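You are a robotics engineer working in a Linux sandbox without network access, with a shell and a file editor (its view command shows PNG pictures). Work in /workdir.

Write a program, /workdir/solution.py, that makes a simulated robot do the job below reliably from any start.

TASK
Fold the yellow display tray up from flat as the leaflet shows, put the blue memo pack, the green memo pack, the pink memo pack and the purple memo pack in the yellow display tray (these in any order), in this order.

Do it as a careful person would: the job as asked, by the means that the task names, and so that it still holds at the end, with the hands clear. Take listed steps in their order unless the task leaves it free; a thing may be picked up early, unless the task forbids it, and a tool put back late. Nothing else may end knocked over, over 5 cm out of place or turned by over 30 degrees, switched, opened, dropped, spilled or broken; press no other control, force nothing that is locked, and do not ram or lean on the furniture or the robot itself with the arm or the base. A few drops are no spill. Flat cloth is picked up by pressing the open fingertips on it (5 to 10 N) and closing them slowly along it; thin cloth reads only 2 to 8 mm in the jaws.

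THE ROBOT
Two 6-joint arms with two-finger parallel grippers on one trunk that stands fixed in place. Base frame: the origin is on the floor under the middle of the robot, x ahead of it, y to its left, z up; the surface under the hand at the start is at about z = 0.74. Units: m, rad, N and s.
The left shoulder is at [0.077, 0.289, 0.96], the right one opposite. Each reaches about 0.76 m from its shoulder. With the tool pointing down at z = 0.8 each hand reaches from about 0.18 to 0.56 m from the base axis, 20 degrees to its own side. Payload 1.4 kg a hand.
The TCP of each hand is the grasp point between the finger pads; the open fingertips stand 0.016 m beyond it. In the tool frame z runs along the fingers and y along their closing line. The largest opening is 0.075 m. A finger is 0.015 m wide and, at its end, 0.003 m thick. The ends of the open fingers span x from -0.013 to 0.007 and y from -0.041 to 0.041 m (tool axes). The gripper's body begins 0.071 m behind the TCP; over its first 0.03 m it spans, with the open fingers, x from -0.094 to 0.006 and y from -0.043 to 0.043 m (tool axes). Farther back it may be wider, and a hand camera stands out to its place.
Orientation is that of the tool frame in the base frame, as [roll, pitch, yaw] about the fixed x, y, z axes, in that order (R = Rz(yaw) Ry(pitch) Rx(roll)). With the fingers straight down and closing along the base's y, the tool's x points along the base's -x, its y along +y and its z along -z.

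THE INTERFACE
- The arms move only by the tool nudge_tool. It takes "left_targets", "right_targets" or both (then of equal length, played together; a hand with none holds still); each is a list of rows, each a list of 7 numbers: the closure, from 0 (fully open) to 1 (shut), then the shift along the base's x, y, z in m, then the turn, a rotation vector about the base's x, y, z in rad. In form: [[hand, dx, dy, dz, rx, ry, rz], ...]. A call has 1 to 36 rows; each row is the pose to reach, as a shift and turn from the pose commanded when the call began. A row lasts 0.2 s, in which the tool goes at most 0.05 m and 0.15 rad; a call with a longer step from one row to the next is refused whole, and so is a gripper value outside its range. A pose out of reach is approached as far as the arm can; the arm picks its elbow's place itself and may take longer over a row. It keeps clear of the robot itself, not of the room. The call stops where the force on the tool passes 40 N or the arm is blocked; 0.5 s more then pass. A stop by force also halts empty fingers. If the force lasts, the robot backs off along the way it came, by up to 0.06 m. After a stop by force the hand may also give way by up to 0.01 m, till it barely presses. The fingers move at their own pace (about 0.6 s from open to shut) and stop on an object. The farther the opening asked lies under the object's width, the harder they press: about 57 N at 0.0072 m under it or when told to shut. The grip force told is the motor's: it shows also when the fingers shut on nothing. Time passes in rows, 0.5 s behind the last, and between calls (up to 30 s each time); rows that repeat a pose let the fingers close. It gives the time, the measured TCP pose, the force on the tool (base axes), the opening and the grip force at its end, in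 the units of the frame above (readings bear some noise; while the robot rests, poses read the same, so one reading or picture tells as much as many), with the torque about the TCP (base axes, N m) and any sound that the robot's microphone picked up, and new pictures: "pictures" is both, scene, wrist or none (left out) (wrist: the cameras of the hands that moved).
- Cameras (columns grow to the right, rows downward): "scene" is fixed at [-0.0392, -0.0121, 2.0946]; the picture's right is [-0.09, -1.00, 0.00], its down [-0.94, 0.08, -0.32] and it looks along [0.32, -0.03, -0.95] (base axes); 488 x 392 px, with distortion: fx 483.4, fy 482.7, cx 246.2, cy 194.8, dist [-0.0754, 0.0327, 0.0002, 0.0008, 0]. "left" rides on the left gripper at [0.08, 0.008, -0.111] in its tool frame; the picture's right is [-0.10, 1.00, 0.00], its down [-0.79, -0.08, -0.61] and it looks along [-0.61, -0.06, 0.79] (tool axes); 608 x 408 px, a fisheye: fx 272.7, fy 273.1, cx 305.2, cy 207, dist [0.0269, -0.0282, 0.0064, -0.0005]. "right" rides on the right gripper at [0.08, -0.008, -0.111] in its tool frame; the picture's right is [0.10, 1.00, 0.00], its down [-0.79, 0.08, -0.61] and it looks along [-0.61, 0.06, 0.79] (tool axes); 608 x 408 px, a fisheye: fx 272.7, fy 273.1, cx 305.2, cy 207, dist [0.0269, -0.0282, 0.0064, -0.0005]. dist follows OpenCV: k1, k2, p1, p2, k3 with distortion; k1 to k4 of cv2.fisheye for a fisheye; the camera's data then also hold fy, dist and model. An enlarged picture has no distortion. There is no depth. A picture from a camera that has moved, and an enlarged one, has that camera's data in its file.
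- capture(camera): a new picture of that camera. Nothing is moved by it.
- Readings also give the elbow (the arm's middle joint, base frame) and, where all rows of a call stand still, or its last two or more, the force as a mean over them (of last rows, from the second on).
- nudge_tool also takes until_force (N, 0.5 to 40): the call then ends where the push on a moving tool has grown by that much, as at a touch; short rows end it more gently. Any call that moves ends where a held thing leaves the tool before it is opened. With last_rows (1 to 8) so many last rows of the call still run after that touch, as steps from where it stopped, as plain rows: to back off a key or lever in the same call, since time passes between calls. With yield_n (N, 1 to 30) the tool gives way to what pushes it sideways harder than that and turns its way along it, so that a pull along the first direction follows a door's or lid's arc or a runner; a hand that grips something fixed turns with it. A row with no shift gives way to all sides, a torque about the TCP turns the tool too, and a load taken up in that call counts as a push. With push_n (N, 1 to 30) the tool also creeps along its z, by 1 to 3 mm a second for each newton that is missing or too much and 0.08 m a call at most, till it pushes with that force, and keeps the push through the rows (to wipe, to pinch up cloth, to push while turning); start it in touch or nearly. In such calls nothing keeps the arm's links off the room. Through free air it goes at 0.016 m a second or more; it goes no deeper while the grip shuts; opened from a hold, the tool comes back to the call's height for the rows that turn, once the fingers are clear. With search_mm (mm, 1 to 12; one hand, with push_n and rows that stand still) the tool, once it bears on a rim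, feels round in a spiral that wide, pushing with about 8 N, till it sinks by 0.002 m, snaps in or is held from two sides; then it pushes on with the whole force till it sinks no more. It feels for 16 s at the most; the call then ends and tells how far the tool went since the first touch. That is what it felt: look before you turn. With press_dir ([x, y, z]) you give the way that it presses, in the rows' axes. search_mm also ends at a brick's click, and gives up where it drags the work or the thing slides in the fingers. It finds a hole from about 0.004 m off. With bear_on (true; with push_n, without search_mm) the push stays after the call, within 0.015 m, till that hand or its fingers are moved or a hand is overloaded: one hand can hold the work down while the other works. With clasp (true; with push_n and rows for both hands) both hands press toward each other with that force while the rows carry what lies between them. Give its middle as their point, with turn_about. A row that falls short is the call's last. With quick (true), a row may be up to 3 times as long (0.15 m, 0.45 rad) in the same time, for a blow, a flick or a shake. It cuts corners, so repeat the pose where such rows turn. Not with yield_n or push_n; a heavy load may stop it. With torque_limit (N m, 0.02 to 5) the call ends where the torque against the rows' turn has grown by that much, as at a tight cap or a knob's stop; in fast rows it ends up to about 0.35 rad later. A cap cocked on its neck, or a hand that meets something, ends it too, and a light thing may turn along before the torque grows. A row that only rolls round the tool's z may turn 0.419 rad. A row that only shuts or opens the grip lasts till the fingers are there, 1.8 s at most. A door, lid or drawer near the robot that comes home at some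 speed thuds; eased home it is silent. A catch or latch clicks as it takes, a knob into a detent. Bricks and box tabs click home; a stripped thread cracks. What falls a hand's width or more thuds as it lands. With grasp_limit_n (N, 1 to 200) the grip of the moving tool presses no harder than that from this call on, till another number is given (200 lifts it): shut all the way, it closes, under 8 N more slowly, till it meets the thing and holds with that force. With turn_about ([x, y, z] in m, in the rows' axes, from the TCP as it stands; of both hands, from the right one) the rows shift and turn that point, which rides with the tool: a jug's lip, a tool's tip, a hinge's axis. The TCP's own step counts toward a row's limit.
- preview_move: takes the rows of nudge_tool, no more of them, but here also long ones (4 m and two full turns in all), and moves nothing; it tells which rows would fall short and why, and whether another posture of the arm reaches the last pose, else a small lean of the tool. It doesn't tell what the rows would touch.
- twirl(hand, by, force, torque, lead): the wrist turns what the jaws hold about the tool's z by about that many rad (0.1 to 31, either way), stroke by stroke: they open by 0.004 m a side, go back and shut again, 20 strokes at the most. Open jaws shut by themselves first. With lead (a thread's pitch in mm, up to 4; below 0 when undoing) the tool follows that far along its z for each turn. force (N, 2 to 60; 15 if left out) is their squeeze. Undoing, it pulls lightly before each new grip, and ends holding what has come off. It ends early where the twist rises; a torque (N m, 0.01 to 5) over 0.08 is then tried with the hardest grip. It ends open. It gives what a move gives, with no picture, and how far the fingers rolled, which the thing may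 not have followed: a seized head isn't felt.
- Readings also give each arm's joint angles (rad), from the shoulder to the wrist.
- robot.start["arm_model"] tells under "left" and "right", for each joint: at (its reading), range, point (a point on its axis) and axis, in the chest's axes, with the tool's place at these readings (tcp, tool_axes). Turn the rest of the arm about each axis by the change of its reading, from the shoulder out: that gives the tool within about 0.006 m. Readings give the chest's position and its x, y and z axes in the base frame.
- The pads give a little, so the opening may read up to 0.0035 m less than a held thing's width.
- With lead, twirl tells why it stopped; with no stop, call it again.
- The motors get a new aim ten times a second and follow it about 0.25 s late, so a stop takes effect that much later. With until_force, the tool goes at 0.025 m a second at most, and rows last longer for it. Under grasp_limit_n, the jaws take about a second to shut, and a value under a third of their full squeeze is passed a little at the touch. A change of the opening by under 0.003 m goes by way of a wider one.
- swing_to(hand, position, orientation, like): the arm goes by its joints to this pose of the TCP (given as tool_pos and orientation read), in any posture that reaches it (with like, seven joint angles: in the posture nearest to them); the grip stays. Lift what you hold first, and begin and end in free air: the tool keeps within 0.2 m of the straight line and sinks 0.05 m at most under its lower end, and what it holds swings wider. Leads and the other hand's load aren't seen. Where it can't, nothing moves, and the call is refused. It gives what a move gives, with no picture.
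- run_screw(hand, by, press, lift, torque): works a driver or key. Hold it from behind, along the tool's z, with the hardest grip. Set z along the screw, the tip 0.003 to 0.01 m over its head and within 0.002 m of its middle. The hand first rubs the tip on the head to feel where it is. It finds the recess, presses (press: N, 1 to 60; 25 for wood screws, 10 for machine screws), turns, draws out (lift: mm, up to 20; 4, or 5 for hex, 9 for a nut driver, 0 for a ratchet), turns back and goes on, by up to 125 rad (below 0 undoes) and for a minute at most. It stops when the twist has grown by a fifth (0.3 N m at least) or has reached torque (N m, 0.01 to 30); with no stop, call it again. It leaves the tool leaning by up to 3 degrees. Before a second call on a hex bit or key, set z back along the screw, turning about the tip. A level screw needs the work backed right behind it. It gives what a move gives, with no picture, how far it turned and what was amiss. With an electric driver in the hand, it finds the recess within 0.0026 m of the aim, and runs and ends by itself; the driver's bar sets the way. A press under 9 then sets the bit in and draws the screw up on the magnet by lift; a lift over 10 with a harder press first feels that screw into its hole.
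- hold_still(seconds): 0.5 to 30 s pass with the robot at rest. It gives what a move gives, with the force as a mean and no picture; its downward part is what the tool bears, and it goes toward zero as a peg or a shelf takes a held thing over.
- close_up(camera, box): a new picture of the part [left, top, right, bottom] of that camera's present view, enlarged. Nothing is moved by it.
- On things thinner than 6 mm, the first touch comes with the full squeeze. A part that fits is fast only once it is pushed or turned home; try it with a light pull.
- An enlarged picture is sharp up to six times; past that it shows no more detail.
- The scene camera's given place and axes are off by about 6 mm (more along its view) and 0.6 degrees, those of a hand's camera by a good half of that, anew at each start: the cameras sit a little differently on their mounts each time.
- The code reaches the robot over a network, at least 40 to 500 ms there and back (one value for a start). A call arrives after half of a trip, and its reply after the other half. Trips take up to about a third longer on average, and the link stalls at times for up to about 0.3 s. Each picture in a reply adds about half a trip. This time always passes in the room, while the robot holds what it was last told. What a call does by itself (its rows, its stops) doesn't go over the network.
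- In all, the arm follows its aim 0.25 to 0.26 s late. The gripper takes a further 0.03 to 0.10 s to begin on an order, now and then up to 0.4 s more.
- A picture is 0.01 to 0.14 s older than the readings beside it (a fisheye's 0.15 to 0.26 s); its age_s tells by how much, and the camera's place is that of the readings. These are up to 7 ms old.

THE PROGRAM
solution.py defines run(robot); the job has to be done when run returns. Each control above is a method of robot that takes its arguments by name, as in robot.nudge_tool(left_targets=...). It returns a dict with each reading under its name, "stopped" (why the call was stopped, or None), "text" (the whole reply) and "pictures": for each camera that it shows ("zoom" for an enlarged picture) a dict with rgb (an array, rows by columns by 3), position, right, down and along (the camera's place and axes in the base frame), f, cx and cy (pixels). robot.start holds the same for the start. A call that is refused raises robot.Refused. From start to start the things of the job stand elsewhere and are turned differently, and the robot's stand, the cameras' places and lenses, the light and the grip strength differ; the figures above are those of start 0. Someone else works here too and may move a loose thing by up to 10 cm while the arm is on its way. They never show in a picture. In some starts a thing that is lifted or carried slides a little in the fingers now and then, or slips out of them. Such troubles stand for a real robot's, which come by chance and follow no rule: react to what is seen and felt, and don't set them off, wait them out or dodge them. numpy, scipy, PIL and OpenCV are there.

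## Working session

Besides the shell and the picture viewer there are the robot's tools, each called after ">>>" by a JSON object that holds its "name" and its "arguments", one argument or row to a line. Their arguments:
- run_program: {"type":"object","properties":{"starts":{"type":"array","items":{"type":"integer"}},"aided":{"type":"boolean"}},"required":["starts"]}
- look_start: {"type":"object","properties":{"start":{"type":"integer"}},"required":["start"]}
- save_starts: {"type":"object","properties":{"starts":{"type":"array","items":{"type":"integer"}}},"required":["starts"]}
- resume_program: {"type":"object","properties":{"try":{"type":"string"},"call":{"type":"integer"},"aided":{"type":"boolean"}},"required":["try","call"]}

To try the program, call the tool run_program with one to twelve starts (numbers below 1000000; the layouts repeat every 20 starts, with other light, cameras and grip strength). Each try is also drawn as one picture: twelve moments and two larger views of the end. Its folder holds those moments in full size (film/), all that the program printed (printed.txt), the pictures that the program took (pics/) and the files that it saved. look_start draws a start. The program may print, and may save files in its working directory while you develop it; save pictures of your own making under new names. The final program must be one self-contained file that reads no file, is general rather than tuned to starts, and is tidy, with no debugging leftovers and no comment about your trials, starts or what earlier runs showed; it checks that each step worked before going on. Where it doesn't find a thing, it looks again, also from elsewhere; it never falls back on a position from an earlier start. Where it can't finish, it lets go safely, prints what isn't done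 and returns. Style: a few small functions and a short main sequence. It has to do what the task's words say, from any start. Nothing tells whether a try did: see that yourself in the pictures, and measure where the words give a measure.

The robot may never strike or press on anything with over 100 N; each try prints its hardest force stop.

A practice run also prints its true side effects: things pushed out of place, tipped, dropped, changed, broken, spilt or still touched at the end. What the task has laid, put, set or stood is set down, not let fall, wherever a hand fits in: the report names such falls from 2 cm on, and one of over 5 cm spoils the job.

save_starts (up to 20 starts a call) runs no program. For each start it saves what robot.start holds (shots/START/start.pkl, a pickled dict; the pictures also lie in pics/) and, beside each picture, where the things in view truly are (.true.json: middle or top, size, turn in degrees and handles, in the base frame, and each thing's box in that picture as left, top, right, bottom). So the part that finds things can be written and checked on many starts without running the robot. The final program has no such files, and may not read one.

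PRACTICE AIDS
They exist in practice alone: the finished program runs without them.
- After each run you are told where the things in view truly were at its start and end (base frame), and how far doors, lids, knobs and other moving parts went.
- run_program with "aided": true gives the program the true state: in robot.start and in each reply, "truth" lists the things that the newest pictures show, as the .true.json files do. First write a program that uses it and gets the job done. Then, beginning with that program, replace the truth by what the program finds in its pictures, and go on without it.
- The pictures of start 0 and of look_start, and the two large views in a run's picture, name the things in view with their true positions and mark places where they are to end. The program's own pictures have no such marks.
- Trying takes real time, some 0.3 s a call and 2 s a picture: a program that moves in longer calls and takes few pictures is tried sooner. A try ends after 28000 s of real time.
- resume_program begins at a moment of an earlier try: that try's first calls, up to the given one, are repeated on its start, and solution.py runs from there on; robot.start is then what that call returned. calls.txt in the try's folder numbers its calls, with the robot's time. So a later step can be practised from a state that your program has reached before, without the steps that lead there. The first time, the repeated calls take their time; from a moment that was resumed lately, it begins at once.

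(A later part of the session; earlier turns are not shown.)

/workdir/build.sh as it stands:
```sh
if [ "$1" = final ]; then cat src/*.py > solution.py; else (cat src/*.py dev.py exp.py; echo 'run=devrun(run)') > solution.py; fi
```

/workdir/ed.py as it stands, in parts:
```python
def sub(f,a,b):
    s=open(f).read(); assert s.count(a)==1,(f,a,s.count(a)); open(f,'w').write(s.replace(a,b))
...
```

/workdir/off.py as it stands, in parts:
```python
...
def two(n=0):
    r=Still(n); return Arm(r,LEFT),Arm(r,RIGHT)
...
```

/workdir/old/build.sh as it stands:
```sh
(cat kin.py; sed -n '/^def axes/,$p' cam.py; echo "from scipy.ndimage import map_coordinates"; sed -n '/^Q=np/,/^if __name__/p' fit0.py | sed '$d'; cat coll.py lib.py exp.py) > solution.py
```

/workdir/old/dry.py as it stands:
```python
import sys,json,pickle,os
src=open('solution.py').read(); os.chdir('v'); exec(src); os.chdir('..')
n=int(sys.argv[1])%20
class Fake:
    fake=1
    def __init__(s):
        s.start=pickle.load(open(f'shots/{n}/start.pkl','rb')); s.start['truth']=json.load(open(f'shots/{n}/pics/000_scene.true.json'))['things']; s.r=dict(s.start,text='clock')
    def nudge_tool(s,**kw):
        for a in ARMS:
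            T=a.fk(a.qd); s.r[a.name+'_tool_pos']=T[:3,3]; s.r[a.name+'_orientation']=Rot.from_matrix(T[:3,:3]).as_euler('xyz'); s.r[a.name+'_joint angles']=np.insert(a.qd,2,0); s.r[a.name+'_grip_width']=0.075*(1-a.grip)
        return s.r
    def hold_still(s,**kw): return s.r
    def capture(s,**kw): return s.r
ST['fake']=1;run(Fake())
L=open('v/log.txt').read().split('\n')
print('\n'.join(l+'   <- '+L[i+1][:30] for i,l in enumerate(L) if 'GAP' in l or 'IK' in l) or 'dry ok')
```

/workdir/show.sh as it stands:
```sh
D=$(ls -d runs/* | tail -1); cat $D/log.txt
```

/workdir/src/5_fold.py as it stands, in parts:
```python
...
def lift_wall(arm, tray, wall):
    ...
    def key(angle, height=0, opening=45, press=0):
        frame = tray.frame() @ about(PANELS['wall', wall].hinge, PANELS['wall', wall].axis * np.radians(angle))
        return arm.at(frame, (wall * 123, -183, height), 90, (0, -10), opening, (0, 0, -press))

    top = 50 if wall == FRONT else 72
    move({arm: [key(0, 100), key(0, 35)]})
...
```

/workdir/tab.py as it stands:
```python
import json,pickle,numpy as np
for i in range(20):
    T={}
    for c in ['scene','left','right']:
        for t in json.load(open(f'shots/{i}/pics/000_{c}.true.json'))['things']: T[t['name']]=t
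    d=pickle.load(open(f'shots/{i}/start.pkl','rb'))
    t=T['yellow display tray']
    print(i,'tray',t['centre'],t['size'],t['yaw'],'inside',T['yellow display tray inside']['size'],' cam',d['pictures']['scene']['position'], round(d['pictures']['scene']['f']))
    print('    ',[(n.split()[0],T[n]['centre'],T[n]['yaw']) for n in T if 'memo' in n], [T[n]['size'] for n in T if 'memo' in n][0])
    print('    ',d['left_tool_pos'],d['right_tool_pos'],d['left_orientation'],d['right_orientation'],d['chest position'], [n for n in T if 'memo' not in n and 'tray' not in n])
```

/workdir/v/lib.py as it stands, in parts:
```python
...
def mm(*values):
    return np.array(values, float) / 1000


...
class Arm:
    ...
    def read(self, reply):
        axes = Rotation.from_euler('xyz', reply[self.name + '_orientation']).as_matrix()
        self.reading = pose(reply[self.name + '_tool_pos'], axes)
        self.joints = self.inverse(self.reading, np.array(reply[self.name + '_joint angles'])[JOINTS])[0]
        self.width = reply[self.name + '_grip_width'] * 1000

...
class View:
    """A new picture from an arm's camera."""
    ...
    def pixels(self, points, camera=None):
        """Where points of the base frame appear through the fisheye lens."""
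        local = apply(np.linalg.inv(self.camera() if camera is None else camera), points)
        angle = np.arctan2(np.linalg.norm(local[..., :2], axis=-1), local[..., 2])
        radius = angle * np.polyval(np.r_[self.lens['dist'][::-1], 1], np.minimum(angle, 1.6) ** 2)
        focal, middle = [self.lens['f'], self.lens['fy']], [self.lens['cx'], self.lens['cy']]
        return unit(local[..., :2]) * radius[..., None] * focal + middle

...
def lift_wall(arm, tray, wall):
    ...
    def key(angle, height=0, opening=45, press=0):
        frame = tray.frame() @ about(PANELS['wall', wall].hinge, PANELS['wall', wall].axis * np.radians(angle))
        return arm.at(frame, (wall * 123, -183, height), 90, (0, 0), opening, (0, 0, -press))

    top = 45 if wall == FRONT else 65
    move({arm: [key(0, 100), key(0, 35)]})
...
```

```bash
cd /workdir && cat dev.py exp.py dry.py ed.py off.py pics.py
```

```text
# ---- development only
import pickle, traceback
np.set_printoptions(precision=1,suppress=True,linewidth=220)
LOG=open('log.txt','w'); ST={'ang':{},'packs':{},'views':[]}; ARMS=[]
def say(*a): print(*a,file=LOG,flush=True)
SG={'front':-1,'back':1,'right':-1,'left':1}
def hname(n):
    w=n.split()
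    if w[-1]=='ear': return ('ear',SG[w[1]],SG[w[0]])
    if len(w)==2: return ('wall',SG[w[0]])
    return ('top' if w[2]=='top' else w[1],SG[w[0]])
def short(k): return {'wall':lambda:'fb'[k[1]>0]+'w','ear':lambda:'rl'[k[2]>0]+'fb'[k[1]>0]+'e'}.get(k[0],lambda:'rl'[k[1]>0]+k[0][0].upper())()
def angs(d): return ' '.join(f'{short(k)}={d[k]:.0f}' for k in HINGES if k in d and abs(d[k])>1.5)
def note(r):
    ST['r']=r
    if 'truth' not in r: return
    num=0;T={t['name'][20:]:t for t in r['truth'] if 'tray' in t['name']}
    for t in r['truth']:
        if 'pack' in t['name']: ST['packs'][t['name'].split()[0]]=t
    for n,t in T.items():
        if 'now' in t: ST['ang'][hname(n)]=t['now']
    if '' in T:
        c=T[''];ST['c']=c; ST['place']=np.r_[c['centre'][:2],np.radians((c['yaw']+180)%180-90)]
def tstat(): return f"T{(ST['place']*[1e3,1e3,57.3]).round()} z{ST['c']['centre'][2]*1e3-741:.0f} t{ST['c']['tilt']} {angs(ST['ang'])}" if 'c' in ST else ''
def balls(a,q,width):
    T=np.eye(4);P=[];A=[]
    for p,ax,an in zip(a.points,a.axes,q-a.rest): P.append(apply(T,p));A.append(T[:3,:3]@ax);T=T@about(p,ax*an)
    T=T@a.tool; w=width/2
    B=[(0,s*(w+3),8,7) for s in(1,-1)]+[(-14,s*(w+4),-16,17) for s in(1,-1)]+[(x,s*(w+8),-52,18) for s in(1,-1) for x in(-8,-44,-80)]
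    B+=[(x,y,-80,17) for x in(-6,-44,-82) for y in(-32,0,32)]+[(-82,0,-102,18)]+[(-44,0,z,31) for z in(-105,-135,-165,-185)]
    B+=[(x,0,-125,10) for x in(5,30,55)]+[(92,0,-126,27)]
    B=np.array(B,float)/1e3; C=list(apply(T,B[:,:3])); r=list(B[:,3])
    w0=apply(T,mm(-44,0,-168)); out=A[4]*np.sign(A[4]@(P[4]-w0))
    C+=[w0+out*0.066,(P[3]+w0)/2+out*0.04,P[3]+A[3]*0.015,P[3]-A[3]*0.015]; r+=[0.036,0.033,0.036,0.036]
    d=P[3]-P[2]; up=unit(np.cross(d,A[3])); e=P[2]+up*0.058+d*0.057
    for f in np.linspace(0,0.85,6): C.append(e+(P[3]-e)*f); r.append(0.038)
    for f in np.linspace(0,1,6): C.append(P[1]+(P[2]-P[1])*f); r.append(0.042)
    return np.array(C),np.array(r)
def gap(a,b):
    D=np.linalg.norm(a[0][:,None]-b[0][None],axis=2)-a[1][:,None]-b[1][None]
    return round(D.min()*1e3),tuple(map(int,np.unravel_index(D.argmin(),D.shape)))
class Spy:
    def __init__(s,robot): s.robot=robot; s.start=robot.start; s.Refused=robot.Refused; s.n=0; note(s.start)
    def __getattr__(s,name):
        def call(**kw):
            r=getattr(s.robot,name)(**kw); s.n+=1; ST['n']=s.n; note(r)
            extra=[l for l in r['text'].split('\n') if l and not l.startswith(('clock','left_','right_','chest','left joints','right joints','stops so far'))]
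            if extra and name not in('capture','close_up'): say('  !!',s.n,name,extra)
            return r
        return call
_init=Arm.__init__
def init(s,*a): _init(s,*a); ARMS.append(s)
Arm.__init__=init
_move=move
def move(plans,*a,**kw):
    paths=fill_in(plans,25); q={m:m.joints for m in ARMS}; w={m:m.width for m in ARMS}; worst=(999,); lim=(9,)
    for i in range(len(next(iter(paths.values())))):
        for m,p in paths.items():
            q[m],ok=m.inverse(p[i].frame,q[m]); w[m]=p[i].opening; d=np.minimum(q[m]-m.limits[:,0],m.limits[:,1]-q[m]); lim=min(lim,(float(d.min().round(2)) if ok else -1,m.name,int(d.argmin())+1,i))
        worst=min(worst,gap(*[balls(m,q[m],w[m]) for m in ARMS])+(i,))
    who=[f.name+':'+str(f.lineno) for f in traceback.extract_stack()[:-1] if f.name not in('grip',)][-1]
    if worst[0]<15: say('  GAP',who,worst)
    if lim[0]<0.08: say('  LIMIT',who,lim)
    ST['plan']=q
    try: _move(plans,*a,**kw)
    finally:
        W=on_table(*ST['tray'].place) if 'tray' in ST else np.eye(4); r=ST['r']
        say(ST.get('n'),who,*[f"{m.name[0].upper()}{(apply(np.linalg.inv(W)@m.frame(),mm(0,0,16))*1e3).round()} e{(change(plans[m][-1].frame,m.frame())[:3]*1e3@W[:3,:3]).round()} F{(np.array(r[m.name+'_contact_force'])@W[:3,:3]).round()} w{m.width:.1f}" for m in plans],*[f"({m.name[0]}{(np.array(r[m.name+'_tool_pos'])*1e3).round()[:2]} {np.round(r[m.name+'_contact_force'])})" for m in ARMS if m not in plans and m.key.force.any()],tstat())
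_vinit=View.__init__
def vinit(s,arm):
    _vinit(s,arm); s.n=ST['n']; t=ST.get('tray')
    ST['views'].append(dict(n=s.n,name=arm.name,reply={k:v for k,v in ST['r'].items() if k!='pictures'},lens={k:v for k,v in s.lens.items() if k!='rgb'},offset=arm.offset.copy(),mount=arm.mount.copy(),tplace=ST.get('place'),tang=dict(ST['ang']),place=t and t.place.copy(),ang=t and dict(t.angles),who=[f.name for f in traceback.extract_stack()[-5:-1]],png=cv2.imencode('.png',np.asarray(s.lens['rgb']))[1]))
View.__init__=vinit
_tinit=Tray.__init__
def tinit(s,*a): _tinit(s,*a); ST['tray']=s
Tray.__init__=tinit
_fit=Tray.fit
def fit(s,views,*a,**kw):
    if 'fake' in ST: return np.zeros(200)
    rel=lambda:apply(np.linalg.inv(s.frame())@views[0].arm.frame(),mm(0,0,16))*1e3
    b=rel(); e=_fit(s,views,*a,**kw)
    say('   fit',[v.n for v in views],views[0].arm.name[0],len(e),(np.abs(e)<1).sum(),'d',rel()-b,(s.place*[1e3,1e3,57.3]).round(),angs(s.angles),'off',np.degrees(views[0].arm.offset))
    return e
Tray.fit=fit
def zoom(robot,P,half=55):
    if 'fake' in ST: return
    p=robot.start['pictures']['scene']; c=(P-p['position'])@np.array([p['right'],p['down'],p['along']]).T; x,y=c[:2]/c[2]*p['f']+[p['cx'],p['cy']]
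    robot.close_up(camera='scene',box=[int(x-half),int(y-half*.8),int(x+half),int(y+half*.8)])
def devrun(f):
    def run(robot):
        try: f(Spy(robot))
        except Exception: say(traceback.format_exc()); print('EXC')
        finally:
            if 'fake' not in ST: pickle.dump(({k:v for k,v in robot.start.items() if k!='pictures'},ST['views']),open('views.pkl','wb'))
    return run
def snap(arm): View(arm)
def run(robot):
    L,R=arms=Arm(robot,LEFT),Arm(robot,RIGHT); tray=Tray(); tray.place=ST['place']
    def survey(*arms):
        move({a:[rise(a),aside(a,tray)] for a in arms}); tray.fit([View(a) for a in arms]); zoom(robot,tray.frame()[:3,3],90)
    survey(L,R)
    slide_blank(arms,tray,ST.get('goal',(0.37,0.04,0)))
    survey(L,R)
    hold_floor(L,tray)
    for wall in(FRONT,BACK):
        lift_wall(R,tray,wall); bend_wall(R,tray,wall); survey(R)
    for wall in(FRONT,BACK): fold_ear(R,tray,wall)
    survey(L,R)
    roll_end(R,L,tray)
    survey(L,R)
import sys,json,pickle,os
src=open('solution.py').read(); os.chdir('v'); exec(compile(src,'solution.py','exec')); os.chdir('..')
n=int(sys.argv[1])%20
class Fake:
    Refused=KeyError
    def __init__(s):
        s.start=pickle.load(open(f'shots/{n}/start.pkl','rb')); s.start['truth']=json.load(open(f'shots/{n}/pics/000_scene.true.json'))['things']; s.r=dict(s.start,text='clock',stopped=None); del s.r['truth']
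    def nudge_tool(s,**kw):
        for a in ARMS:
            if a.name+'_targets' not in kw: continue
            q=ST['plan'][a];T=a.forward(q)[0]; s.r[a.name+'_tool_pos']=T[:3,3]; s.r[a.name+'_orientation']=Rotation.from_matrix(T[:3,:3]).as_euler('xyz'); s.r[a.name+'_joint angles']=np.insert(q,2,0); s.r[a.name+'_grip_width']=0.075*(1-kw[a.name+'_targets'][-1][0])
        return s.r
    def hold_still(s,**kw): return s.r
    def capture(s,**kw): return s.r
def expect(*a): pass
ST['fake']=1
if len(sys.argv)>2: ST['goal']=np.array(eval(sys.argv[2]))
run(Fake())
T=open('v/log.txt').read()
print('\n'.join(l for l in T.split('\n') if 'GAP' in l or 'LIMIT' in l) or 'dry ok'); print(T[T.find('Traceback'):] if 'Traceback' in T else '')
def sub(f,a,b):
    s=open(f).read(); assert s.count(a)==1,(f,a,s.count(a)); open(f,'w').write(s.replace(a,b))
def func(f,name,new):
    "replace top-level def/class"
    import re
    s=open(f).read(); m=re.search(r'^(def|class) '+name+r'\b.*?(?=^\S|\Z)',s,re.S|re.M); assert m,name
    open(f,'w').write(s[:m.start()]+(new.strip('\n')+'\n\n\n' if new.strip() else '')+s[m.end():])
import sys,json,pickle,os
os.system('cat src/*.py dev.py > v/lib.py'); os.chdir('v'); exec(compile(open('lib.py').read(),'v/lib.py','exec')); os.chdir('..')
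class Still:
    def __init__(s,n): s.start=pickle.load(open(f'shots/{n}/start.pkl','rb'))
def two(n=0):
    r=Still(n); return Arm(r,LEFT),Arm(r,RIGHT)
def solve(a,k):
    q=a.joints
    for s in(.25,.5,.75,1): q,ok=a.inverse(between(a.frame(),k.frame,s),q)
    return q,(np.minimum(q-a.limits[:,0],a.limits[:,1]-q).min() if ok else -1)
def pair(L,kl,R,kr):
    (a,ma),(b,mb)=solve(L,kl),solve(R,kr); return gap(balls(L,a,kl.opening),balls(R,b,kr.opening))[0],round(float(ma),2),round(float(mb),2)
"pics.py run cols scale n..  : montage of logged wrist views by call number"
import sys,pickle,glob,cv2,numpy as np
from PIL import Image
d=sorted(glob.glob('runs/'+(sys.argv[1] if sys.argv[1]!='-' else '')+'*'))[-1]; st,V=pickle.load(open(d+'/views.pkl','rb')); cols=int(sys.argv[2]); s=float(sys.argv[3]); T=[]
for a in sys.argv[4:]:
    lo,hi=(a.split('-')*2)[:2]
    for v in V:
        if int(lo)<=v['n']<=int(hi):
            im=cv2.resize(cv2.imdecode(v['png'],1),None,fx=s,fy=s,interpolation=cv2.INTER_AREA); cv2.putText(im,f"{v['n']}{v['name'][0]}",(2,14),0,0.5,(255,60,60),1); T.append(im)
T+=[T[0]*0]*(-len(T)%cols)
Image.fromarray(np.vstack([np.hstack(T[i:i+cols]) for i in range(0,len(T),cols)])).save('v/a.png')
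```

```bash
cd /workdir && ls start0/pics v runs runs/023* | head -120; python3 tab.py | head -60
```

```text
runs:
002_start0
003_start16
004_start10
004_start2
005_start2
006_start16
007_start16
008_start16
009_start16
010_start16
011_start16
012_start16
013_start16
014_start16
015_start16
016_start16
017_start16
018_start16
019_start16
020_start16
021_start16
022_start1
023_start16

runs/023_start16:
calls.txt
film
film.png
log.txt
pics
printed.txt
solution.py
views.pkl

start0/pics:
000_left.json
000_left.png
000_right.json
000_right.png
000_scene.json
000_scene.png

v:
a.png
all0.png
all1.png
b.png
lib.py
log.txt
r008.png
r009.png
0 tray [0.369, -0.019, 0.741] [0.236, 0.198, 0.003] -70.0 inside [0.192, 0.171]  cam [-0.0392 -0.0121  2.0946] 483
     [('blue', [0.377, 0.279, 0.754], 156.0), ('green', [0.497, 0.324, 0.754], -128.0), ('pink', [0.265, -0.342, 0.754], 105.0), ('purple', [0.366, -0.422, 0.754], -167.0)] [0.056, 0.085, 0.027]
     [0.3219, 0.0997, 0.9506] [0.3587, -0.165, 0.9506] [-3.133, 0.018, 3.133] [-3.134, 0.002, -3.133] [-0.0001, 0.0001, 0.9599] []
1 tray [0.358, -0.041, 0.741] [0.236, 0.198, 0.003] -86.0 inside [0.192, 0.171]  cam [-0.0277 -0.7134  1.9344] 471
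     [('blue', [0.297, 0.305, 0.754], 113.0), ('green', [0.547, 0.327, 0.754], 66.0), ('pink', [0.316, -0.339, 0.754], 38.0), ('purple', [0.487, -0.34, 0.754], -24.0)] [0.056, 0.085, 0.027]
     [0.3273, 0.0864, 0.95] [0.2548, -0.4752, 1.0063] [3.136, 0.023, 3.131] [-3.136, 0.014, 3.124] [0.0001, -0.0, 0.96] []
2 tray [0.411, -0.002, 0.741] [0.236, 0.198, 0.003] -99.0 inside [0.192, 0.171]  cam [ 0.2156 -0.9204  1.6454] 483
     [('blue', [0.431, 0.383, 0.754], 82.0), ('green', [0.429, 0.301, 0.754], -98.0), ('pink', [0.424, -0.312, 0.754], -162.0), ('purple', [0.709, -0.197, 0.754], -114.0)] [0.056, 0.085, 0.027]
     [0.3094, 0.1334, 0.9504] [0.3584, -0.1636, 0.9503] [3.133, 0.023, 3.128] [3.121, 0.004, -3.129] [0.0, 0.0001, 0.96] []
3 tray [0.361, -0.109, 0.741] [0.236, 0.198, 0.003] -77.0 inside [0.192, 0.171]  cam [0.1515 0.0057 1.8734] 370
     [('blue', [0.441, 0.338, 0.754], 69.0), ('green', [0.562, 0.212, 0.754], -101.0), ('pink', [0.33, -0.443, 0.754], 32.0), ('purple', [0.624, -0.407, 0.754], 26.0)] [0.056, 0.085, 0.027]
     [0.3638, 0.4659, 0.9539] [0.3393, -0.1989, 0.9509] [3.116, 0.014, -3.124] [3.117, 0.005, -3.135] [-0.0, -0.0, 0.96] []
4 tray [0.376, -0.073, 0.741] [0.236, 0.198, 0.003] -107.0 inside [0.192, 0.171]  cam [ 0.1029 -0.3413  1.7519] 395
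     [('blue', [0.28, 0.207, 0.754], -105.0), ('green', [0.465, 0.228, 0.754], -39.0), ('pink', [0.328, -0.466, 0.754], -138.0), ('purple', [0.49, -0.456, 0.754], 49.0)] [0.056, 0.085, 0.027]
     [0.2743, 0.015, 0.9524] [0.3368, -0.2519, 0.9751] [-3.136, 0.021, 3.128] [3.137, 0.018, -3.135] [-0.0, 0.0, 0.9601] []
5 tray [0.338, -0.1, 0.741] [0.236, 0.198, 0.003] 80.0 inside [0.192, 0.171]  cam [ 0.1011 -0.7617  1.4753] 438
     [('blue', [0.252, 0.253, 0.754], -101.0), ('green', [0.432, 0.32, 0.754], -21.0), ('pink', [0.258, -0.434, 0.754], -56.0), ('purple', [0.451, -0.444, 0.754], 73.0)] [0.056, 0.085, 0.027]
     [0.2651, 0.0536, 0.9545] [0.3064, -0.2532, 1.025] [-3.112, 0.002, 3.126] [3.135, 0.016, -3.133] [-0.0001, 0.0002, 0.96] []
6 tray [0.412, -0.182, 0.741] [0.236, 0.198, 0.003] 113.0 inside [0.192, 0.171]  cam [ 0.1458 -0.8241  1.4511] 417
     [('blue', [0.422, 0.198, 0.754], 139.0), ('green', [0.627, 0.207, 0.754], -144.0), ('pink', [0.508, -0.473, 0.754], 4.0), ('purple', [0.695, -0.434, 0.754], 37.0)] [0.056, 0.085, 0.027]
     [0.2958, 0.3969, 0.9492] [0.3116, -0.2437, 0.9503] [3.133, -0.038, -3.128] [3.137, 0.007, -3.133] [-0.0001, -0.0001, 0.9601] []
7 tray [0.352, 0.023, 0.741] [0.236, 0.198, 0.003] -86.0 inside [0.192, 0.171]  cam [ 0.0787 -0.6944  1.413 ] 464
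     [('blue', [0.238, 0.399, 0.754], -57.0), ('green', [0.457, 0.378, 0.754], 33.0), ('pink', [0.393, -0.23, 0.754], -83.0), ('purple', [0.536, -0.302, 0.754], -16.0)] [0.056, 0.085, 0.027]
     [0.3589, 0.1667, 0.9501] [0.3231, -0.0861, 0.9504] [3.14, 0.014, 3.128] [3.135, 0.016, -3.122] [-0.0, 0.0, 0.9599] []
8 tray [0.364, 0.115, 0.741] [0.236, 0.198, 0.003] 105.0 inside [0.192, 0.171]  cam [-0.0762 -0.6033  1.9207] 470
     [('blue', [0.366, 0.439, 0.754], 48.0), ('green', [0.598, 0.379, 0.754], 149.0), ('pink', [0.27, -0.272, 0.754], -128.0), ('purple', [0.635, -0.264, 0.754], -159.0)] [0.056, 0.085, 0.027]
     [0.3196, 0.2357, 1.0176] [0.3153, -0.088, 0.9528] [3.141, 0.009, 3.135] [3.127, -0.021, -3.126] [-0.0002, -0.0002, 0.9601] []
9 tray [0.328, 0.114, 0.741] [0.236, 0.198, 0.003] -104.0 inside [0.192, 0.171]  cam [ 0.1367 -0.081   1.806 ] 436
     [('blue', [0.384, 0.397, 0.754], 33.0), ('green', [0.584, 0.329, 0.754], -97.0), ('pink', [0.272, -0.269, 0.754], 38.0), ('purple', [0.489, -0.351, 0.754], -175.0)] [0.056, 0.085, 0.027]
     [0.3385, 0.2053, 0.9494] [0.3153, -0.1046, 0.9497] [-3.14, 0.009, 3.13] [3.119, 0.004, -3.128] [0.0002, -0.0, 0.96] []
10 tray [0.407, -0.028, 0.741] [0.236, 0.198, 0.003] -75.0 inside [0.192, 0.171]  cam [ 0.0717 -0.708   1.3332] 460
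     [('blue', [0.265, 0.334, 0.754], 126.0), ('green', [0.515, 0.284, 0.754], 143.0), ('pink', [0.274, -0.313, 0.754], -170.0), ('purple', [0.532, -0.32, 0.754], -156.0)] [0.056, 0.085, 0.027]
     [0.2613, 0.0859, 0.9896] [0.3104, -0.1154, 0.9505] [-3.14, 0.017, 3.124] [3.12, -0.002, -3.126] [0.0002, -0.0, 0.96] []
11 tray [0.387, 0.013, 0.741] [0.236, 0.198, 0.003] -63.0 inside [0.192, 0.171]  cam [ 0.145  -0.174   1.7939] 390
     [('blue', [0.356, 0.348, 0.754], 82.0), ('green', [0.521, 0.359, 0.754], -152.0), ('pink', [0.29, -0.354, 0.754], -46.0), ('purple', [0.443, -0.425, 0.754], -104.0)] [0.056, 0.085, 0.027]
     [0.3064, 0.1399, 0.982] [0.3591, -0.1626, 0.9508] [3.135, 0.022, 3.129] [3.119, 0.008, -3.133] [-0.0, 0.0, 0.9601] []
12 tray [0.377, -0.125, 0.741] [0.236, 0.198, 0.003] 91.0 inside [0.192, 0.171]  cam [0.0864 0.0909 1.8434] 343
     [('blue', [0.451, 0.154, 0.754], 177.0), ('green', [0.287, 0.349, 0.754], 168.0), ('pink', [0.269, -0.498, 0.754], -90.0), ('purple', [0.417, -0.501, 0.754], -149.0)] [0.056, 0.085, 0.027]
     [0.2743, 0.0178, 0.9544] [0.2895, -0.2696, 0.9504] [-3.134, 0.024, 3.124] [3.129, 0.016, -3.135] [0.0, 0.0, 0.9599] []
13 tray [0.34, -0.095, 0.741] [0.236, 0.198, 0.003] -93.0 inside [0.192, 0.171]  cam [ 0.0489 -0.0556  1.7754] 472
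     [('blue', [0.216, 0.253, 0.754], -63.0), ('green', [0.412, 0.216, 0.754], 27.0), ('pink', [0.252, -0.363, 0.754], 63.0), ('purple', [0.506, -0.39, 0.754], 173.0)] [0.056, 0.085, 0.027]
     [0.2663, 0.0741, 1.0115] [0.3032, -0.2534, 1.0236] [-3.142, 0.021, 3.13] [3.129, 0.007, -3.135] [0.0, 0.0001, 0.9601] []
14 tray [0.366, -0.047, 0.741] [0.236, 0.198, 0.003] -86.0 inside [0.192, 0.171]  cam [-0.403  -1.1442  2.0234] 483
     [('blue', [0.229, 0.263, 0.754], 170.0), ('green', [0.359, 0.269, 0.754], -1.0), ('pink', [0.38, -0.482, 0.754], -112.0), ('purple', [0.214, -0.38, 0.754], 129.0)] [0.056, 0.085, 0.027]
     [0.2706, 0.0485, 0.9501] [0.3223, -0.2263, 0.9492] [3.136, 0.019, 3.126] [3.119, 0.007, -3.133] [-0.0001, -0.0, 0.9601] []
15 tray [0.367, 0.12, 0.741] [0.236, 0.198, 0.003] -106.0 inside [0.192, 0.171]  cam [ 0.1134 -0.1076  1.7528] 445
     [('blue', [0.305, 0.437, 0.754], 66.0), ('green', [0.454, 0.394, 0.754], 63.0), ('pink', [0.251, -0.261, 0.754], 97.0), ('purple', [0.524, -0.211, 0.754], 27.0)] [0.056, 0.085, 0.027]
     [0.3298, 0.2223, 0.9493] [0.2692, -0.031, 0.9884] [3.14, 0.018, 3.133] [3.117, 0.0, -3.124] [-0.0001, -0.0002, 0.9602] []
16 tray [0.447, 0.046, 0.741] [0.236, 0.198, 0.003] -110.0 inside [0.192, 0.171]  cam [ 0.0094 -0.7888  1.1343] 462
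     [('blue', [0.389, 0.402, 0.754], 148.0), ('green', [0.572, 0.364, 0.754], 176.0), ('pink', [0.42, -0.288, 0.754], 175.0), ('purple', [0.597, -0.352, 0.754], 61.0)] [0.056, 0.085, 0.027]
     [0.3571, 0.168, 0.9508] [0.3149, -0.108, 0.9737] [-3.129, 0.007, 3.129] [3.129, 0.004, -3.128] [-0.0, -0.0, 0.9599] []
17 tray [0.307, -0.121, 0.741] [0.236, 0.198, 0.003] -109.0 inside [0.192, 0.171]  cam [-0.0462 -0.5463  2.0782] 483
     [('blue', [0.265, 0.215, 0.754], 46.0), ('green', [0.364, 0.192, 0.754], 175.0), ('pink', [0.236, -0.524, 0.754], 124.0), ('purple', [0.466, -0.488, 0.754], -78.0)] [0.056, 0.085, 0.027]
     [0.2687, -0.0273, 0.9541] [0.2175, -0.6138, 0.9514] [-3.117, -0.005, 3.122] [-3.124, 0.013, 3.126] [-0.0001, -0.0001, 0.96] []
18 tray [0.474, -0.104, 0.741] [0.236, 0.198, 0.003] -62.0 inside [0.192, 0.171]  cam [ 0.2267 -0.8586  1.3596] 409
     [('blue', [0.419, 0.277, 0.754], -22.0), ('green', [0.674, 0.278, 0.754], 83.0), ('pink', [0.432, -0.41, 0.754], -162.0), ('purple', [0.586, -0.464, 0.754], -151.0)] [0.056, 0.085, 0.027]
     [0.2669, 0.0488, 0.9846] [0.2846, -0.1753, 0.9985] [-3.114, 0.005, 3.122] [3.12, 0.004, -3.136] [-0.0, -0.0, 0.9599] []
19 tray [0.382, -0.085, 0.741] [0.236, 0.198, 0.003] -86.0 inside [0.192, 0.171]  cam [-0.2597 -0.5233  1.9143] 483
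     [('blue', [0.282, 0.224, 0.754], 19.0), ('green', [0.382, 0.372, 0.754], 137.0), ('pink', [0.294, -0.392, 0.754], -37.0), ('purple', [0.451, -0.398, 0.754], 109.0)] [0.056, 0.085, 0.027]
     [0.265, 0.0527, 0.9521] [0.2889, -0.1664, 0.9844] [-3.115, -0.002, 3.124] [3.119, 0.002, -3.13] [-0.0002, -0.0002, 0.9599] []
```

View /workdir/start0/pics/000_scene.png

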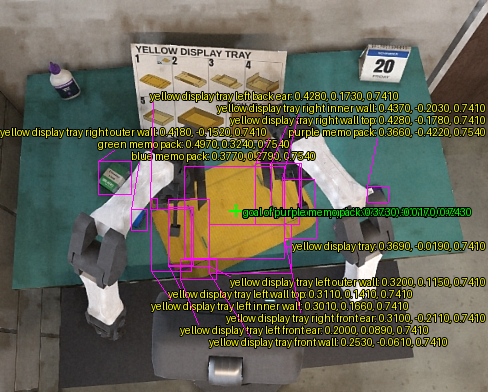

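```bash
cd /workdir && python3 - <<'E'
from ed import *
sub('src/5_fold.py',"90, (0, -10), opening, (0, 0, -press))\n\n    top = 50 if","90, (0, 0), opening, (0, 0, -press))\n\n    top = 45 if")
E
sh build.sh && python3 dry.py 16; cat runs/023*/log.txt | tail -22; cat runs/016*/log.txt | tail -60
```

```text
dry ok

  !! 24 nudge_tool ['stopped in row 11 (right hand): the held thing left the tool; the commanded pose is now the measured one']
24 lift_wall:454 R[-115. -181.    5.] e[-7.  2. -9.] F[ 3.  1. -1.] w19.4 (l[399.  93.] [-0. -0.  3.]) T[393.  36. -11.] z0 t0 
Traceback (most recent call last):
  File "solution.py", line 639, in run
    try: f(Spy(robot))
         ~^^^^^^^^^^^^
  File "solution.py", line 654, in run
    lift_wall(R,tray,wall); bend_wall(R,tray,wall); survey(R)
    ~~~~~~~~~^^^^^^^^^^^^^
  File "solution.py", line 454, in lift_wall
    move({arm: [key(angle, opening=0) for angle in np.linspace(0, top, 10)]}, 8)
    ~~~~^^^^^^^^^^^^^^^^^^^^^^^^^^^^^^^^^^^^^^^^^^^^^^^^^^^^^^^^^^^^^^^^^^^^^^^^
  File "solution.py", line 613, in move
    try: _move(plans,*a,**kw)
         ~~~~~^^^^^^^^^^^^^^^
  File "solution.py", line 194, in move
    send({arm: rows[arm][first:first + 36] for arm in plans}, squeeze)
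    ~~~~^^^^^^^^^^^^^^^^^^^^^^^^^^^^^^^^^^^^^^^^^^^^^^^^^^^^^^^^^^^^^^
  File "solution.py", line 208, in send
    raise Trouble(reply['stopped'] or 'a pose was out of reach')
<run_path>.Trouble: stopped in row 11 (right hand): the held thing left the tool; the commanded pose is now the measured one

  look right 191 0.11 sd 0.7 [-123.6 -182.9   35.1] -> [-125.5 -183.6   32.6]
  look left 193 0.09 sd 0.8 [ 3.9 56.3 60.8] -> [ 1.5 56.  56. ]
  look right 173 0.09 sd 0.6 [-123.  -185.    11.1] -> [-123.  -185.1   10.2]
down [-124.4 -183.1   -0.1] [ 0.7 -1.  12.1] [ 0.4  0.8 24.2] 0.045 [0.447, 0.046, 0.741] -110.0 {}
shut [-124.6 -183.2   -0.1] [-1.4 -3.2  8.5] [-0.4  0.4 24.5] 0.0371 [0.445, 0.047, 0.741] -111.0 {}
5 [-124.4 -184.5    1.7] [-3.1 -3.   0.6] [-0.7  0.4 24.9] 0.0371 [0.445, 0.047, 0.741] -111.0 {'fw': 4}
10 [-124.6 -184.4    3.9] [-3.2 -3.5  0.4] [-0.7  0.4 24.8] 0.0371 [0.445, 0.047, 0.741] -111.0 {'fw': 9}
20 [-124.3 -184.2    8.6] [-4.8 -3.3  1.2] [-1.2  0.6 25. ] 0.0371 [0.445, 0.047, 0.741] -111.0 {'fw': 19}
30 [-123.2 -183.3   12.8] [-4.9 -3.4  1.6] [-0.8  0.2 25. ] 0.0371 [0.445, 0.047, 0.741] -111.0 {'fw': 29}
40 [-120.8 -182.6   17. ] [-4.9 -2.9  2.4] [-0.6  0.2 25. ] 0.0371 [0.445, 0.047, 0.741] -111.0 {'fw': 39}
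45 [-119.3 -182.4   19.1] [-5.3 -2.9  2.2] [-0.7  0.3 24.9] 0.0371 [0.445, 0.047, 0.741] -111.0 {'fw': 44}
open [-108.7 -181.7   28.1] [ 3.5  3.5 -1.6] [-0.7  0.2 25. ] 0.0491 [0.445, 0.047, 0.741] -110.0 {'fw': 17}
  look right 171 0.16 sd 1.2 [-139.4  -60.7   35.7] -> [-150.5  -62.3   32.3]
low [-155.8  -59.4    3. ] [-0.9  0.3  2.1] [-0.9  0.2 24.8] 0.0395 [0.445, 0.047, 0.741] -110.0 {'fw': 17}
[ 0.4 -0.  -0.2] [-147.3  -59.     2.2] [-1.1  0.1  2.2] [-0.5  0.5 24.4] 0.0395 [0.445, 0.047, 0.741] -110.0 {'fw': 17}
[ 1.3  0.  -0.5] [-145.8  -58.6    3.1] [-3.3  4.6 -1.3] [-0.6  0.3 24.3] 0.0398 [0.445, 0.047, 0.741] -110.0 {'fw': 17}
[ 2.4 -0.2  0. ] [-145.5  -58.4    4.1] [-2.8  1.  -3.3] [-0.5  0.6 24.7] 0.0397 [0.446, 0.047, 0.741] -110.0 {'fw': 19}
[ 3.3 -0.6  0.8] [-142.2  -58.4   10.3] [-4.   1.4 -3.8] [-0.7  0.4 24.5] 0.0398 [0.446, 0.047, 0.741] -110.0 {'fw': 26}
[ 3.9 -0.9  1.7] [-138.5  -58.6   15.9] [-4.2  2.  -4.8] [-0.5  0.  25. ] 0.04 [0.446, 0.047, 0.741] -110.0 {'fw': 34}
[ 4.2 -0.9  2.9] [-129.9  -64.5   21.5] [-4.1  2.8 -6.6] [ 0.  -0.7 24.5] 0.04 [0.449, 0.044, 0.741] -109.0 {'fw': 41}
[ 4.4 -0.4  4.2] [-122.   -69.6   26.1] [-4.2  0.8 -7.5] [ 0.3 -1.  24.1] 0.0402 [0.452, 0.041, 0.741] -107.0 {'fw': 46}
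 [-103.7  -70.2   34.3] [-4.2  0.8 -7.5] [ 0.3 -1.  24.1] 0.0402 [0.452, 0.041, 0.741] -107.0 {'fw': 46}
[4.6 0.3 4.6] [-110.8  -69.    33.7] [-4.9 -0.5 -7. ] [ 0.4 -0.6 23.9] 0.04 [0.452, 0.04, 0.741] -107.0 {'fw': 63}
[5.  1.  4.5] [-102.1  -67.8   37. ] [-6.  -1.2 -6.5] [-0.1 -0.6 23.9] 0.0402 [0.453, 0.04, 0.741] -107.0 {'fw': 75}
[5.5 1.7 3.8] [-92.  -66.9  37.8] [-7.5 -7.1 -2.8] [ 0.3 -0.4 23.5] 0.0402 [0.453, 0.04, 0.741] -107.0 {'fw': 90}
[6.2 2.6 2.4] [-83.1 -65.8  37.2] [-8.5 -8.  -1. ] [ 0.6 -0.1 23.6] 0.0402 [0.453, 0.04, 0.741] -106.0 {'fw': 103}
 [-63.8 -66.3  42.3] [-8.5 -8.  -1. ] [ 0.6 -0.1 23.6] 0.0402 [0.453, 0.04, 0.741] -106.0 {'fw': 103}
[6.2 3.2 0.7] [-68.7 -60.3  35.6] [-8.1 -7.1  1. ] [-0.  -0.5 23.8] 0.04 [0.453, 0.04, 0.741] -106.0 {'fw': 123}
[ 6.1  3.7 -1.4] [-61.1 -58.8  29.6] [-8.4 -9.   4.1] [ 0.1 -0.2 22.9] 0.04 [0.453, 0.04, 0.741] -106.0 {'fw': 136, 'rfe': -3, 'lfe': -3}
[ 6.3  4.5 -4.3] [-59.3 -58.5  26.7] [-8.7 -9.6  7.9] [ 0.6 -0.  23.5] 0.0398 [0.454, 0.04, 0.741] -106.0 {'fw': 140, 'rfe': -11, 'lfe': -11}
  GAP 2 19 6 row 1 of 2
[ 6.5  5.4 -7.9] [-57.2 -58.1  23.2] [ -8.7 -10.7  12.4] [-0.1 -0.2 23.3] 0.0398 [0.454, 0.04, 0.741] -106.0 {'fw': 146, 'rfe': -24, 'lfe': -24}
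  GAP -7 19 6 row 1 of 2
[  6.6   6.2 -11.4] [-55.3 -57.2  19.9] [ -9.4 -13.   17. ] [ 0.3 -0.3 22.3] 0.0398 [0.454, 0.04, 0.741] -106.0 {'fw': 150, 'rfe': -41, 'lfe': -41}
  GAP -8 19 6 row 0 of 2
[  6.8   7.  -14.9] [-56.4 -57.4  19.7] [ -7.  -11.4  21.1] [ 0.6  0.1 23. ] 0.0398 [0.454, 0.04, 0.741] -106.0 {'fw': 150, 'rfe': -43, 'lfe': -43}
 [-36.5 -57.7  22. ] [ -7.  -11.4  21.1] [ 0.6  0.1 23. ] 0.0398 [0.454, 0.04, 0.741] -106.0 {'fw': 150, 'rfe': -43, 'lfe': -43}
  GAP -2 19 6 row 0 of 11
off [-68.9 -61.3  62.9] [ 0.6  0.1 -2.5] [-0.1 -0.2 24.6] 0.0395 [0.454, 0.04, 0.741] -106.0 {'fw': 87, 'rfe': -20, 'lfe': -20}
wait [-68.9 -61.3  62.9] [ 0.6  0.1 -2.5] [-0.1 -0.2 24.6] 0.0395 [0.454, 0.04, 0.741] -106.0 {'fw': 87, 'rfe': -20, 'lfe': -20}
```

>>> {"name": "run_program", "arguments": {
  "starts": [16],
  "aided": true
}}

```text
start 16: the program ran to its end; ended at 37 s after 23 calls; force stops 0; side effects: display is still touched; display right front ear is still touched; picture: runs/024_start16/film.png
truly, at the start (base frame, m): yellow display tray middle [0.447, 0.046, 0.741], turned -110.0 degrees; blue memo pack middle [0.389, 0.402, 0.754], turned 148.0 degrees; yellow display tray inside top [0.451, 0.045, 0.743], turned -110.0 degrees; green memo pack middle [0.572, 0.364, 0.754], turned 176.0 degrees; pink memo pack middle [0.42, -0.288, 0.754], turned 175.0 degrees; purple memo pack middle [0.597, -0.352, 0.754], turned 61.0 degrees; yellow display tray left front ear middle [0.387, 0.238, 0.741], turned to 0.0 degrees (shut 90.0, open 0.0); yellow display tray front wall middle [0.331, 0.088, 0.741], turned to 0.0 degrees (shut 90.0, open 0.0); yellow display tray right front ear middle [0.278, -0.063, 0.741], turned to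 0.0 degrees (shut 90.0, open 0.0); yellow display tray right inner wall middle [0.38, -0.139, 0.741], turned to 0.0 degrees (shut 90.0, open 0.0); yellow display tray right wall top middle [0.389, -0.113, 0.741], turned to 0.0 degrees (shut 90.0, open 0.0); yellow display tray right outer wall middle [0.398, -0.088, 0.741], turned to 0.0 degrees (shut 90.0, open 0.0); yellow display tray left outer wall middle [0.495, 0.181, 0.741], turned to 0.0 degrees (shut 90.0, open 0.0); yellow display tray left wall top middle [0.505, 0.206, 0.741], turned to 0.0 degrees (shut 90.0, open 0.0); yellow display tray left inner wall middle [0.514, 0.232, 0.741], turned to 0.0 degrees (shut 90.0, open 0.0); yellow display tray right back ear middle [0.507, -0.145, 0.741], turned to 0.0 degrees (shut 90.0, open 0.0)
truly, at the end (base frame, m): yellow display tray middle [0.385, 0.035, 0.741], turned -96.0 degrees; blue memo pack middle [0.389, 0.402, 0.754], turned 148.0 degrees; yellow display tray inside top [0.389, 0.035, 0.743], turned -96.0 degrees; green memo pack middle [0.572, 0.364, 0.754], turned 176.0 degrees; pink memo pack middle [0.42, -0.288, 0.754], turned 175.0 degrees; purple memo pack middle [0.597, -0.352, 0.754], turned 61.0 degrees; yellow display tray right front ear middle [0.246, -0.11, 0.741], turned to -0.0 degrees (shut 90.0, open 0.0); yellow display tray left outer wall middle [0.4, 0.177, 0.742], turned to 0.2 degrees (shut 90.0, open 0.0); yellow display tray left wall top middle [0.403, 0.204, 0.742], turned to -0.0 degrees (shut 90.0, open 0.0); yellow display tray right wall top middle [0.366, -0.133, 0.742], turned to -0.0 degrees (shut 90.0, open 0.0); yellow display tray right inner wall middle [0.363, -0.16, 0.742], turned to -0.0 degrees (shut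 90.0, open 0.0); yellow display tray right outer wall middle [0.369, -0.106, 0.742], turned to 0.1 degrees (shut 90.0, open 0.0); yellow display tray front wall middle [0.262, 0.049, 0.741], turned to -0.0 degrees (shut 90.0, open 0.0); yellow display tray left inner wall middle [0.406, 0.231, 0.742], turned to -0.0 degrees (shut 90.0, open 0.0); yellow display tray back wall middle [0.507, 0.022, 0.742], turned to 0.1 degrees (shut 90.0, open 0.0); yellow display tray left front ear middle [0.281, 0.208, 0.742], turned to 0.1 degrees (shut 90.0, open 0.0)
truly, parts that move: yellow display tray left front ear turns from 90 (shut) to 0 (open) degrees: 0 at the start, 0 to 0.1 on the way, 0.1 at the end; yellow display tray front wall turns from 90 (shut) to 0 (open) degrees: 0 at the start, -0.1 to 0.1 on the way, -0 at the end; yellow display tray right front ear turns from 90 (shut) to 0 (open) degrees: 0 at the start, -0.1 to 0 on the way, -0 at the end; yellow display tray right inner wall turns from 90 (shut) to 0 (open) degrees: 0 at the start, 0 to 0 on the way, -0 at the end; yellow display tray right wall top turns from 90 (shut) to 0 (open) degrees: 0 at the start, 0 to 0 on the way, -0 at the end; yellow display tray right outer wall turns from 90 (shut) to 0 (open) degrees: 0 at the start, 0 to 0.1 on the way, 0.1 at the end; yellow display tray left outer wall turns from 90 (shut) to 0 (open) degrees: 0 at the start, 0 to 0.2 on the way, 0.2 at the end; yellow display tray left wall top turns from 90 (shut) to 0 (open) degrees: 0 at the start, 0 to 0 on the way, -0 at the end
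EXC
```

```bash
cd /workdir && sh show.sh
```

```text
1 survey:648 L[-21. 170. 170.] e[-1. -0. -0.] F[-7. -1.  0.] w75.0 R[ -20. -170.  172.] e[0. 0. 2.] F[ 1. -0.  2.] w75.0 T[447.  46. -20.] z0 t0 
   fit [2, 3] l 534 523 d [-3.9 -1.1 -3.6] [450.  55. -20.]  off [-0.1  0.5  0.2  0.6  2.4 -0.3]
5 slide_blank:424 L[-21.  98.  40.] e[-1. -2. -0.] F[-0.  0.  1.] w0.0 R[ -20. -101.   39.] e[ 0. -1. -1.] F[ 2. -1.  1.] w0.0 T[447.  46. -20.] z0 t0 
   fit [6, 7] l 399 398 d [2.2 2.7 0.7] [446.  58. -19.]  off [-0.7  0.5  0.   1.8  2.6  0.1]
8 slide_blank:426 L[-118.   47.   40.] e[-0.  1. -0.] F[-0.  1. -3.] w0.0 R[ -52. -144.   38.] e[ 0. -1. -2.] F[ 1. -0. -2.] w0.0 T[384.  35.  -6.] z0 t0 
   fit [9, 10] l 299 298 d [-20.9  -9.9  -2.3] [381.  47.  -5.]  off [-0.5  0.8  0.3  1.5  2.6  1.1]
11 survey:648 L[-21. 171. 171.] e[-1.  1.  1.] F[-4.  1. -1.] w74.9 R[ -21. -170.  170.] e[-1.  0. -0.] F[-1.  1. -2.] w74.7 T[384.  35.  -6.] z0 t0 
   fit [12, 13] l 429 418 d [-3.4 -1.6  1.3] [384.  45.  -5.]  off [-0.3  0.6  0.2  1.5  2.2  1.2]
15 hold_floor:436 L[-2. 47. 39.] e[-2.  2. -1.] F[-0.  0.  2.] w0.0 T[384.  35.  -6.] z0 t0 
   fit [16] l 154 154 d [ 4.  -0.6  0.9] [383.  46.  -4.]  off [-0.2  0.4  0.   1.5  2.6  1.2]
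17 hold_floor:438 L[-5. 46. -3.] e[-5.  1. -6.] F[ 1.  1. 20.] w0.0 T[384.  35.  -6.] z0 t0 
18 lift_wall:448 R[-123. -185.   36.] e[-0. -1.  1.] F[0. 0. 2.] w44.6 (l[385.  93.] [ 0.  1. 20.]) T[384.  35.  -6.] z0 t0 
   fit [19] r 157 155 d [ 3.4 -3.6  0.4] [381.  48.  -5.]  off [ 0.7 -0.2  0.5 -1.7 -1.7 -2.3]
20 lift_wall:450 R[-124. -185.   12.] e[-1. -2. -0.] F[ 1. -2.  2.] w44.6 (l[385.  93.] [ 1.  1. 20.]) T[384.  35.  -6.] z0 t0 
   fit [21] r 153 151 d [ 2.7 -0.8  0.9] [380.  48.  -5.]  off [ 0.7 -0.4  0.4 -1.7 -1.3 -2.3]
22 lift_wall:452 R[-124. -185.    4.] e[-1. -2.  4.] F[ 1. -1. 15.] w44.6 (l[385.  93.] [-0.  1. 21.]) T[384.  35.  -6.] z0 t0 
23 lift_wall:453 R[-123. -182.    4.] e[0. 1. 4.] F[-0. -3.  8.] w7.4 (l[385.  93.] [ 0.  1. 19.]) T[385.  35.  -6.] z0 t0 
Traceback (most recent call last):
  File "solution.py", line 639, in run
    try: f(Spy(robot))
         ~^^^^^^^^^^^^
  File "solution.py", line 654, in run
    lift_wall(R,tray,wall); bend_wall(R,tray,wall); survey(R)
    ~~~~~~~~~^^^^^^^^^^^^^
  File "solution.py", line 453, in lift_wall
    expect(33 < grip(arm, 0, 30) < 41, 'the ear is not between the fingers')
    ~~~~~~^^^^^^^^^^^^^^^^^^^^^^^^^^^^^^^^^^^^^^^^^^^^^^^^^^^^^^^^^^^^^^^^^^
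  File "solution.py", line 396, in expect
    raise Trouble(complaint)
<run_path>.Trouble: the ear is not between the fingers
```

```bash
cd /workdir && python3 pics.py - 2 1.3 19 21
```

```text
(no output)
```

View /workdir/v/a.png

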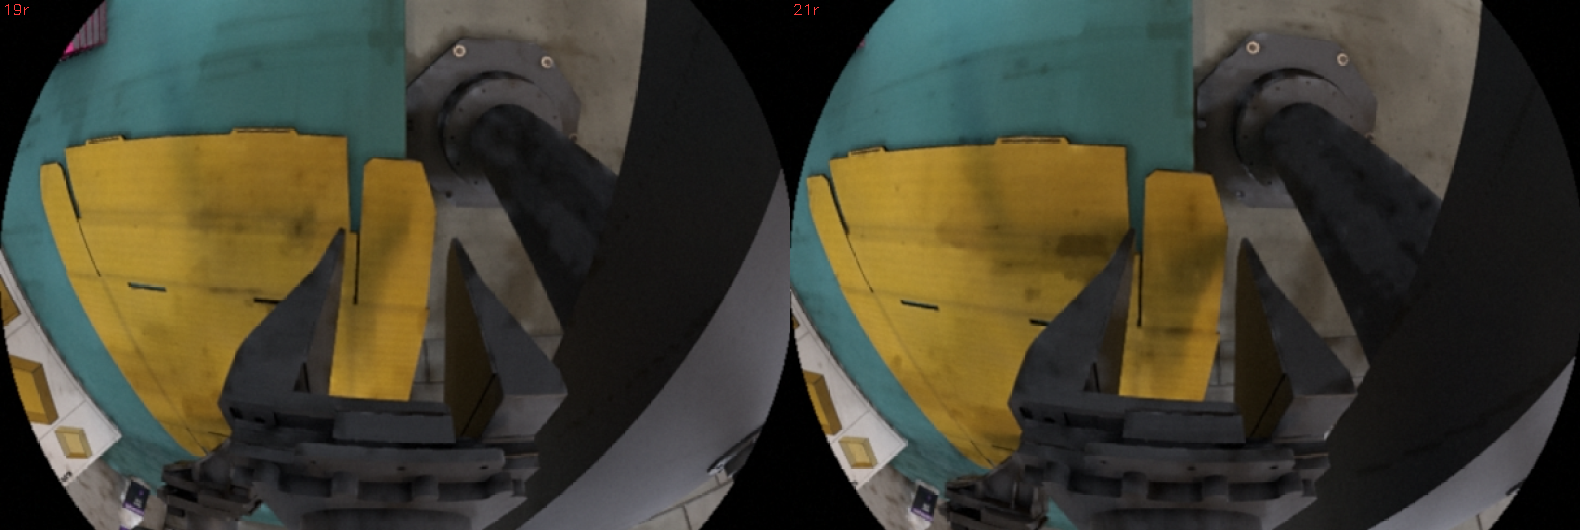

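```bash
cd /workdir && cat > t1.py <<'E'
exec(open('off.py').read())
from PIL import Image
T=[]
for n in (0,1,2,3,4,5):
    L,R=two(n)
    for a in (L,R):
        v=View.__new__(View); v.arm=a; v.lens=a.robot.start['pictures'][a.name]; v.joints=a.joints; v.in_tool=a.camera; v.rgb=np.asarray(v.lens['rgb'])
        for s in(-1,1):
            p=v.pixels(mm(0,s*a.width/2,16),a.camera); c=p.round().astype(int)
            im=cv2.resize(v.rgb[c[1]-14:c[1]+26,c[0]-20:c[0]+20],None,fx=5,fy=5,interpolation=cv2.INTER_CUBIC)
            for P in [(0,0,16),(7,0,10),(7,0,0),(7,0,-10),(7,3,10),(7,6,0),(7,9,-10),(-13,0,0)]:
                q=(v.pixels(mm(P[0],s*(a.width/2+P[1]),P[2]),a.camera)-c+[20.5,14.5])*5
                cv2.circle(im,tuple(q.astype(int).tolist()),2,(255,0,0),-1)
            T.append(im)
Image.fromarray(np.vstack([np.hstack(T[i:i+8]) for i in range(0,len(T),8)])).save('v/a.png')
E
python3 t1.py
```

```text
(no output)
```

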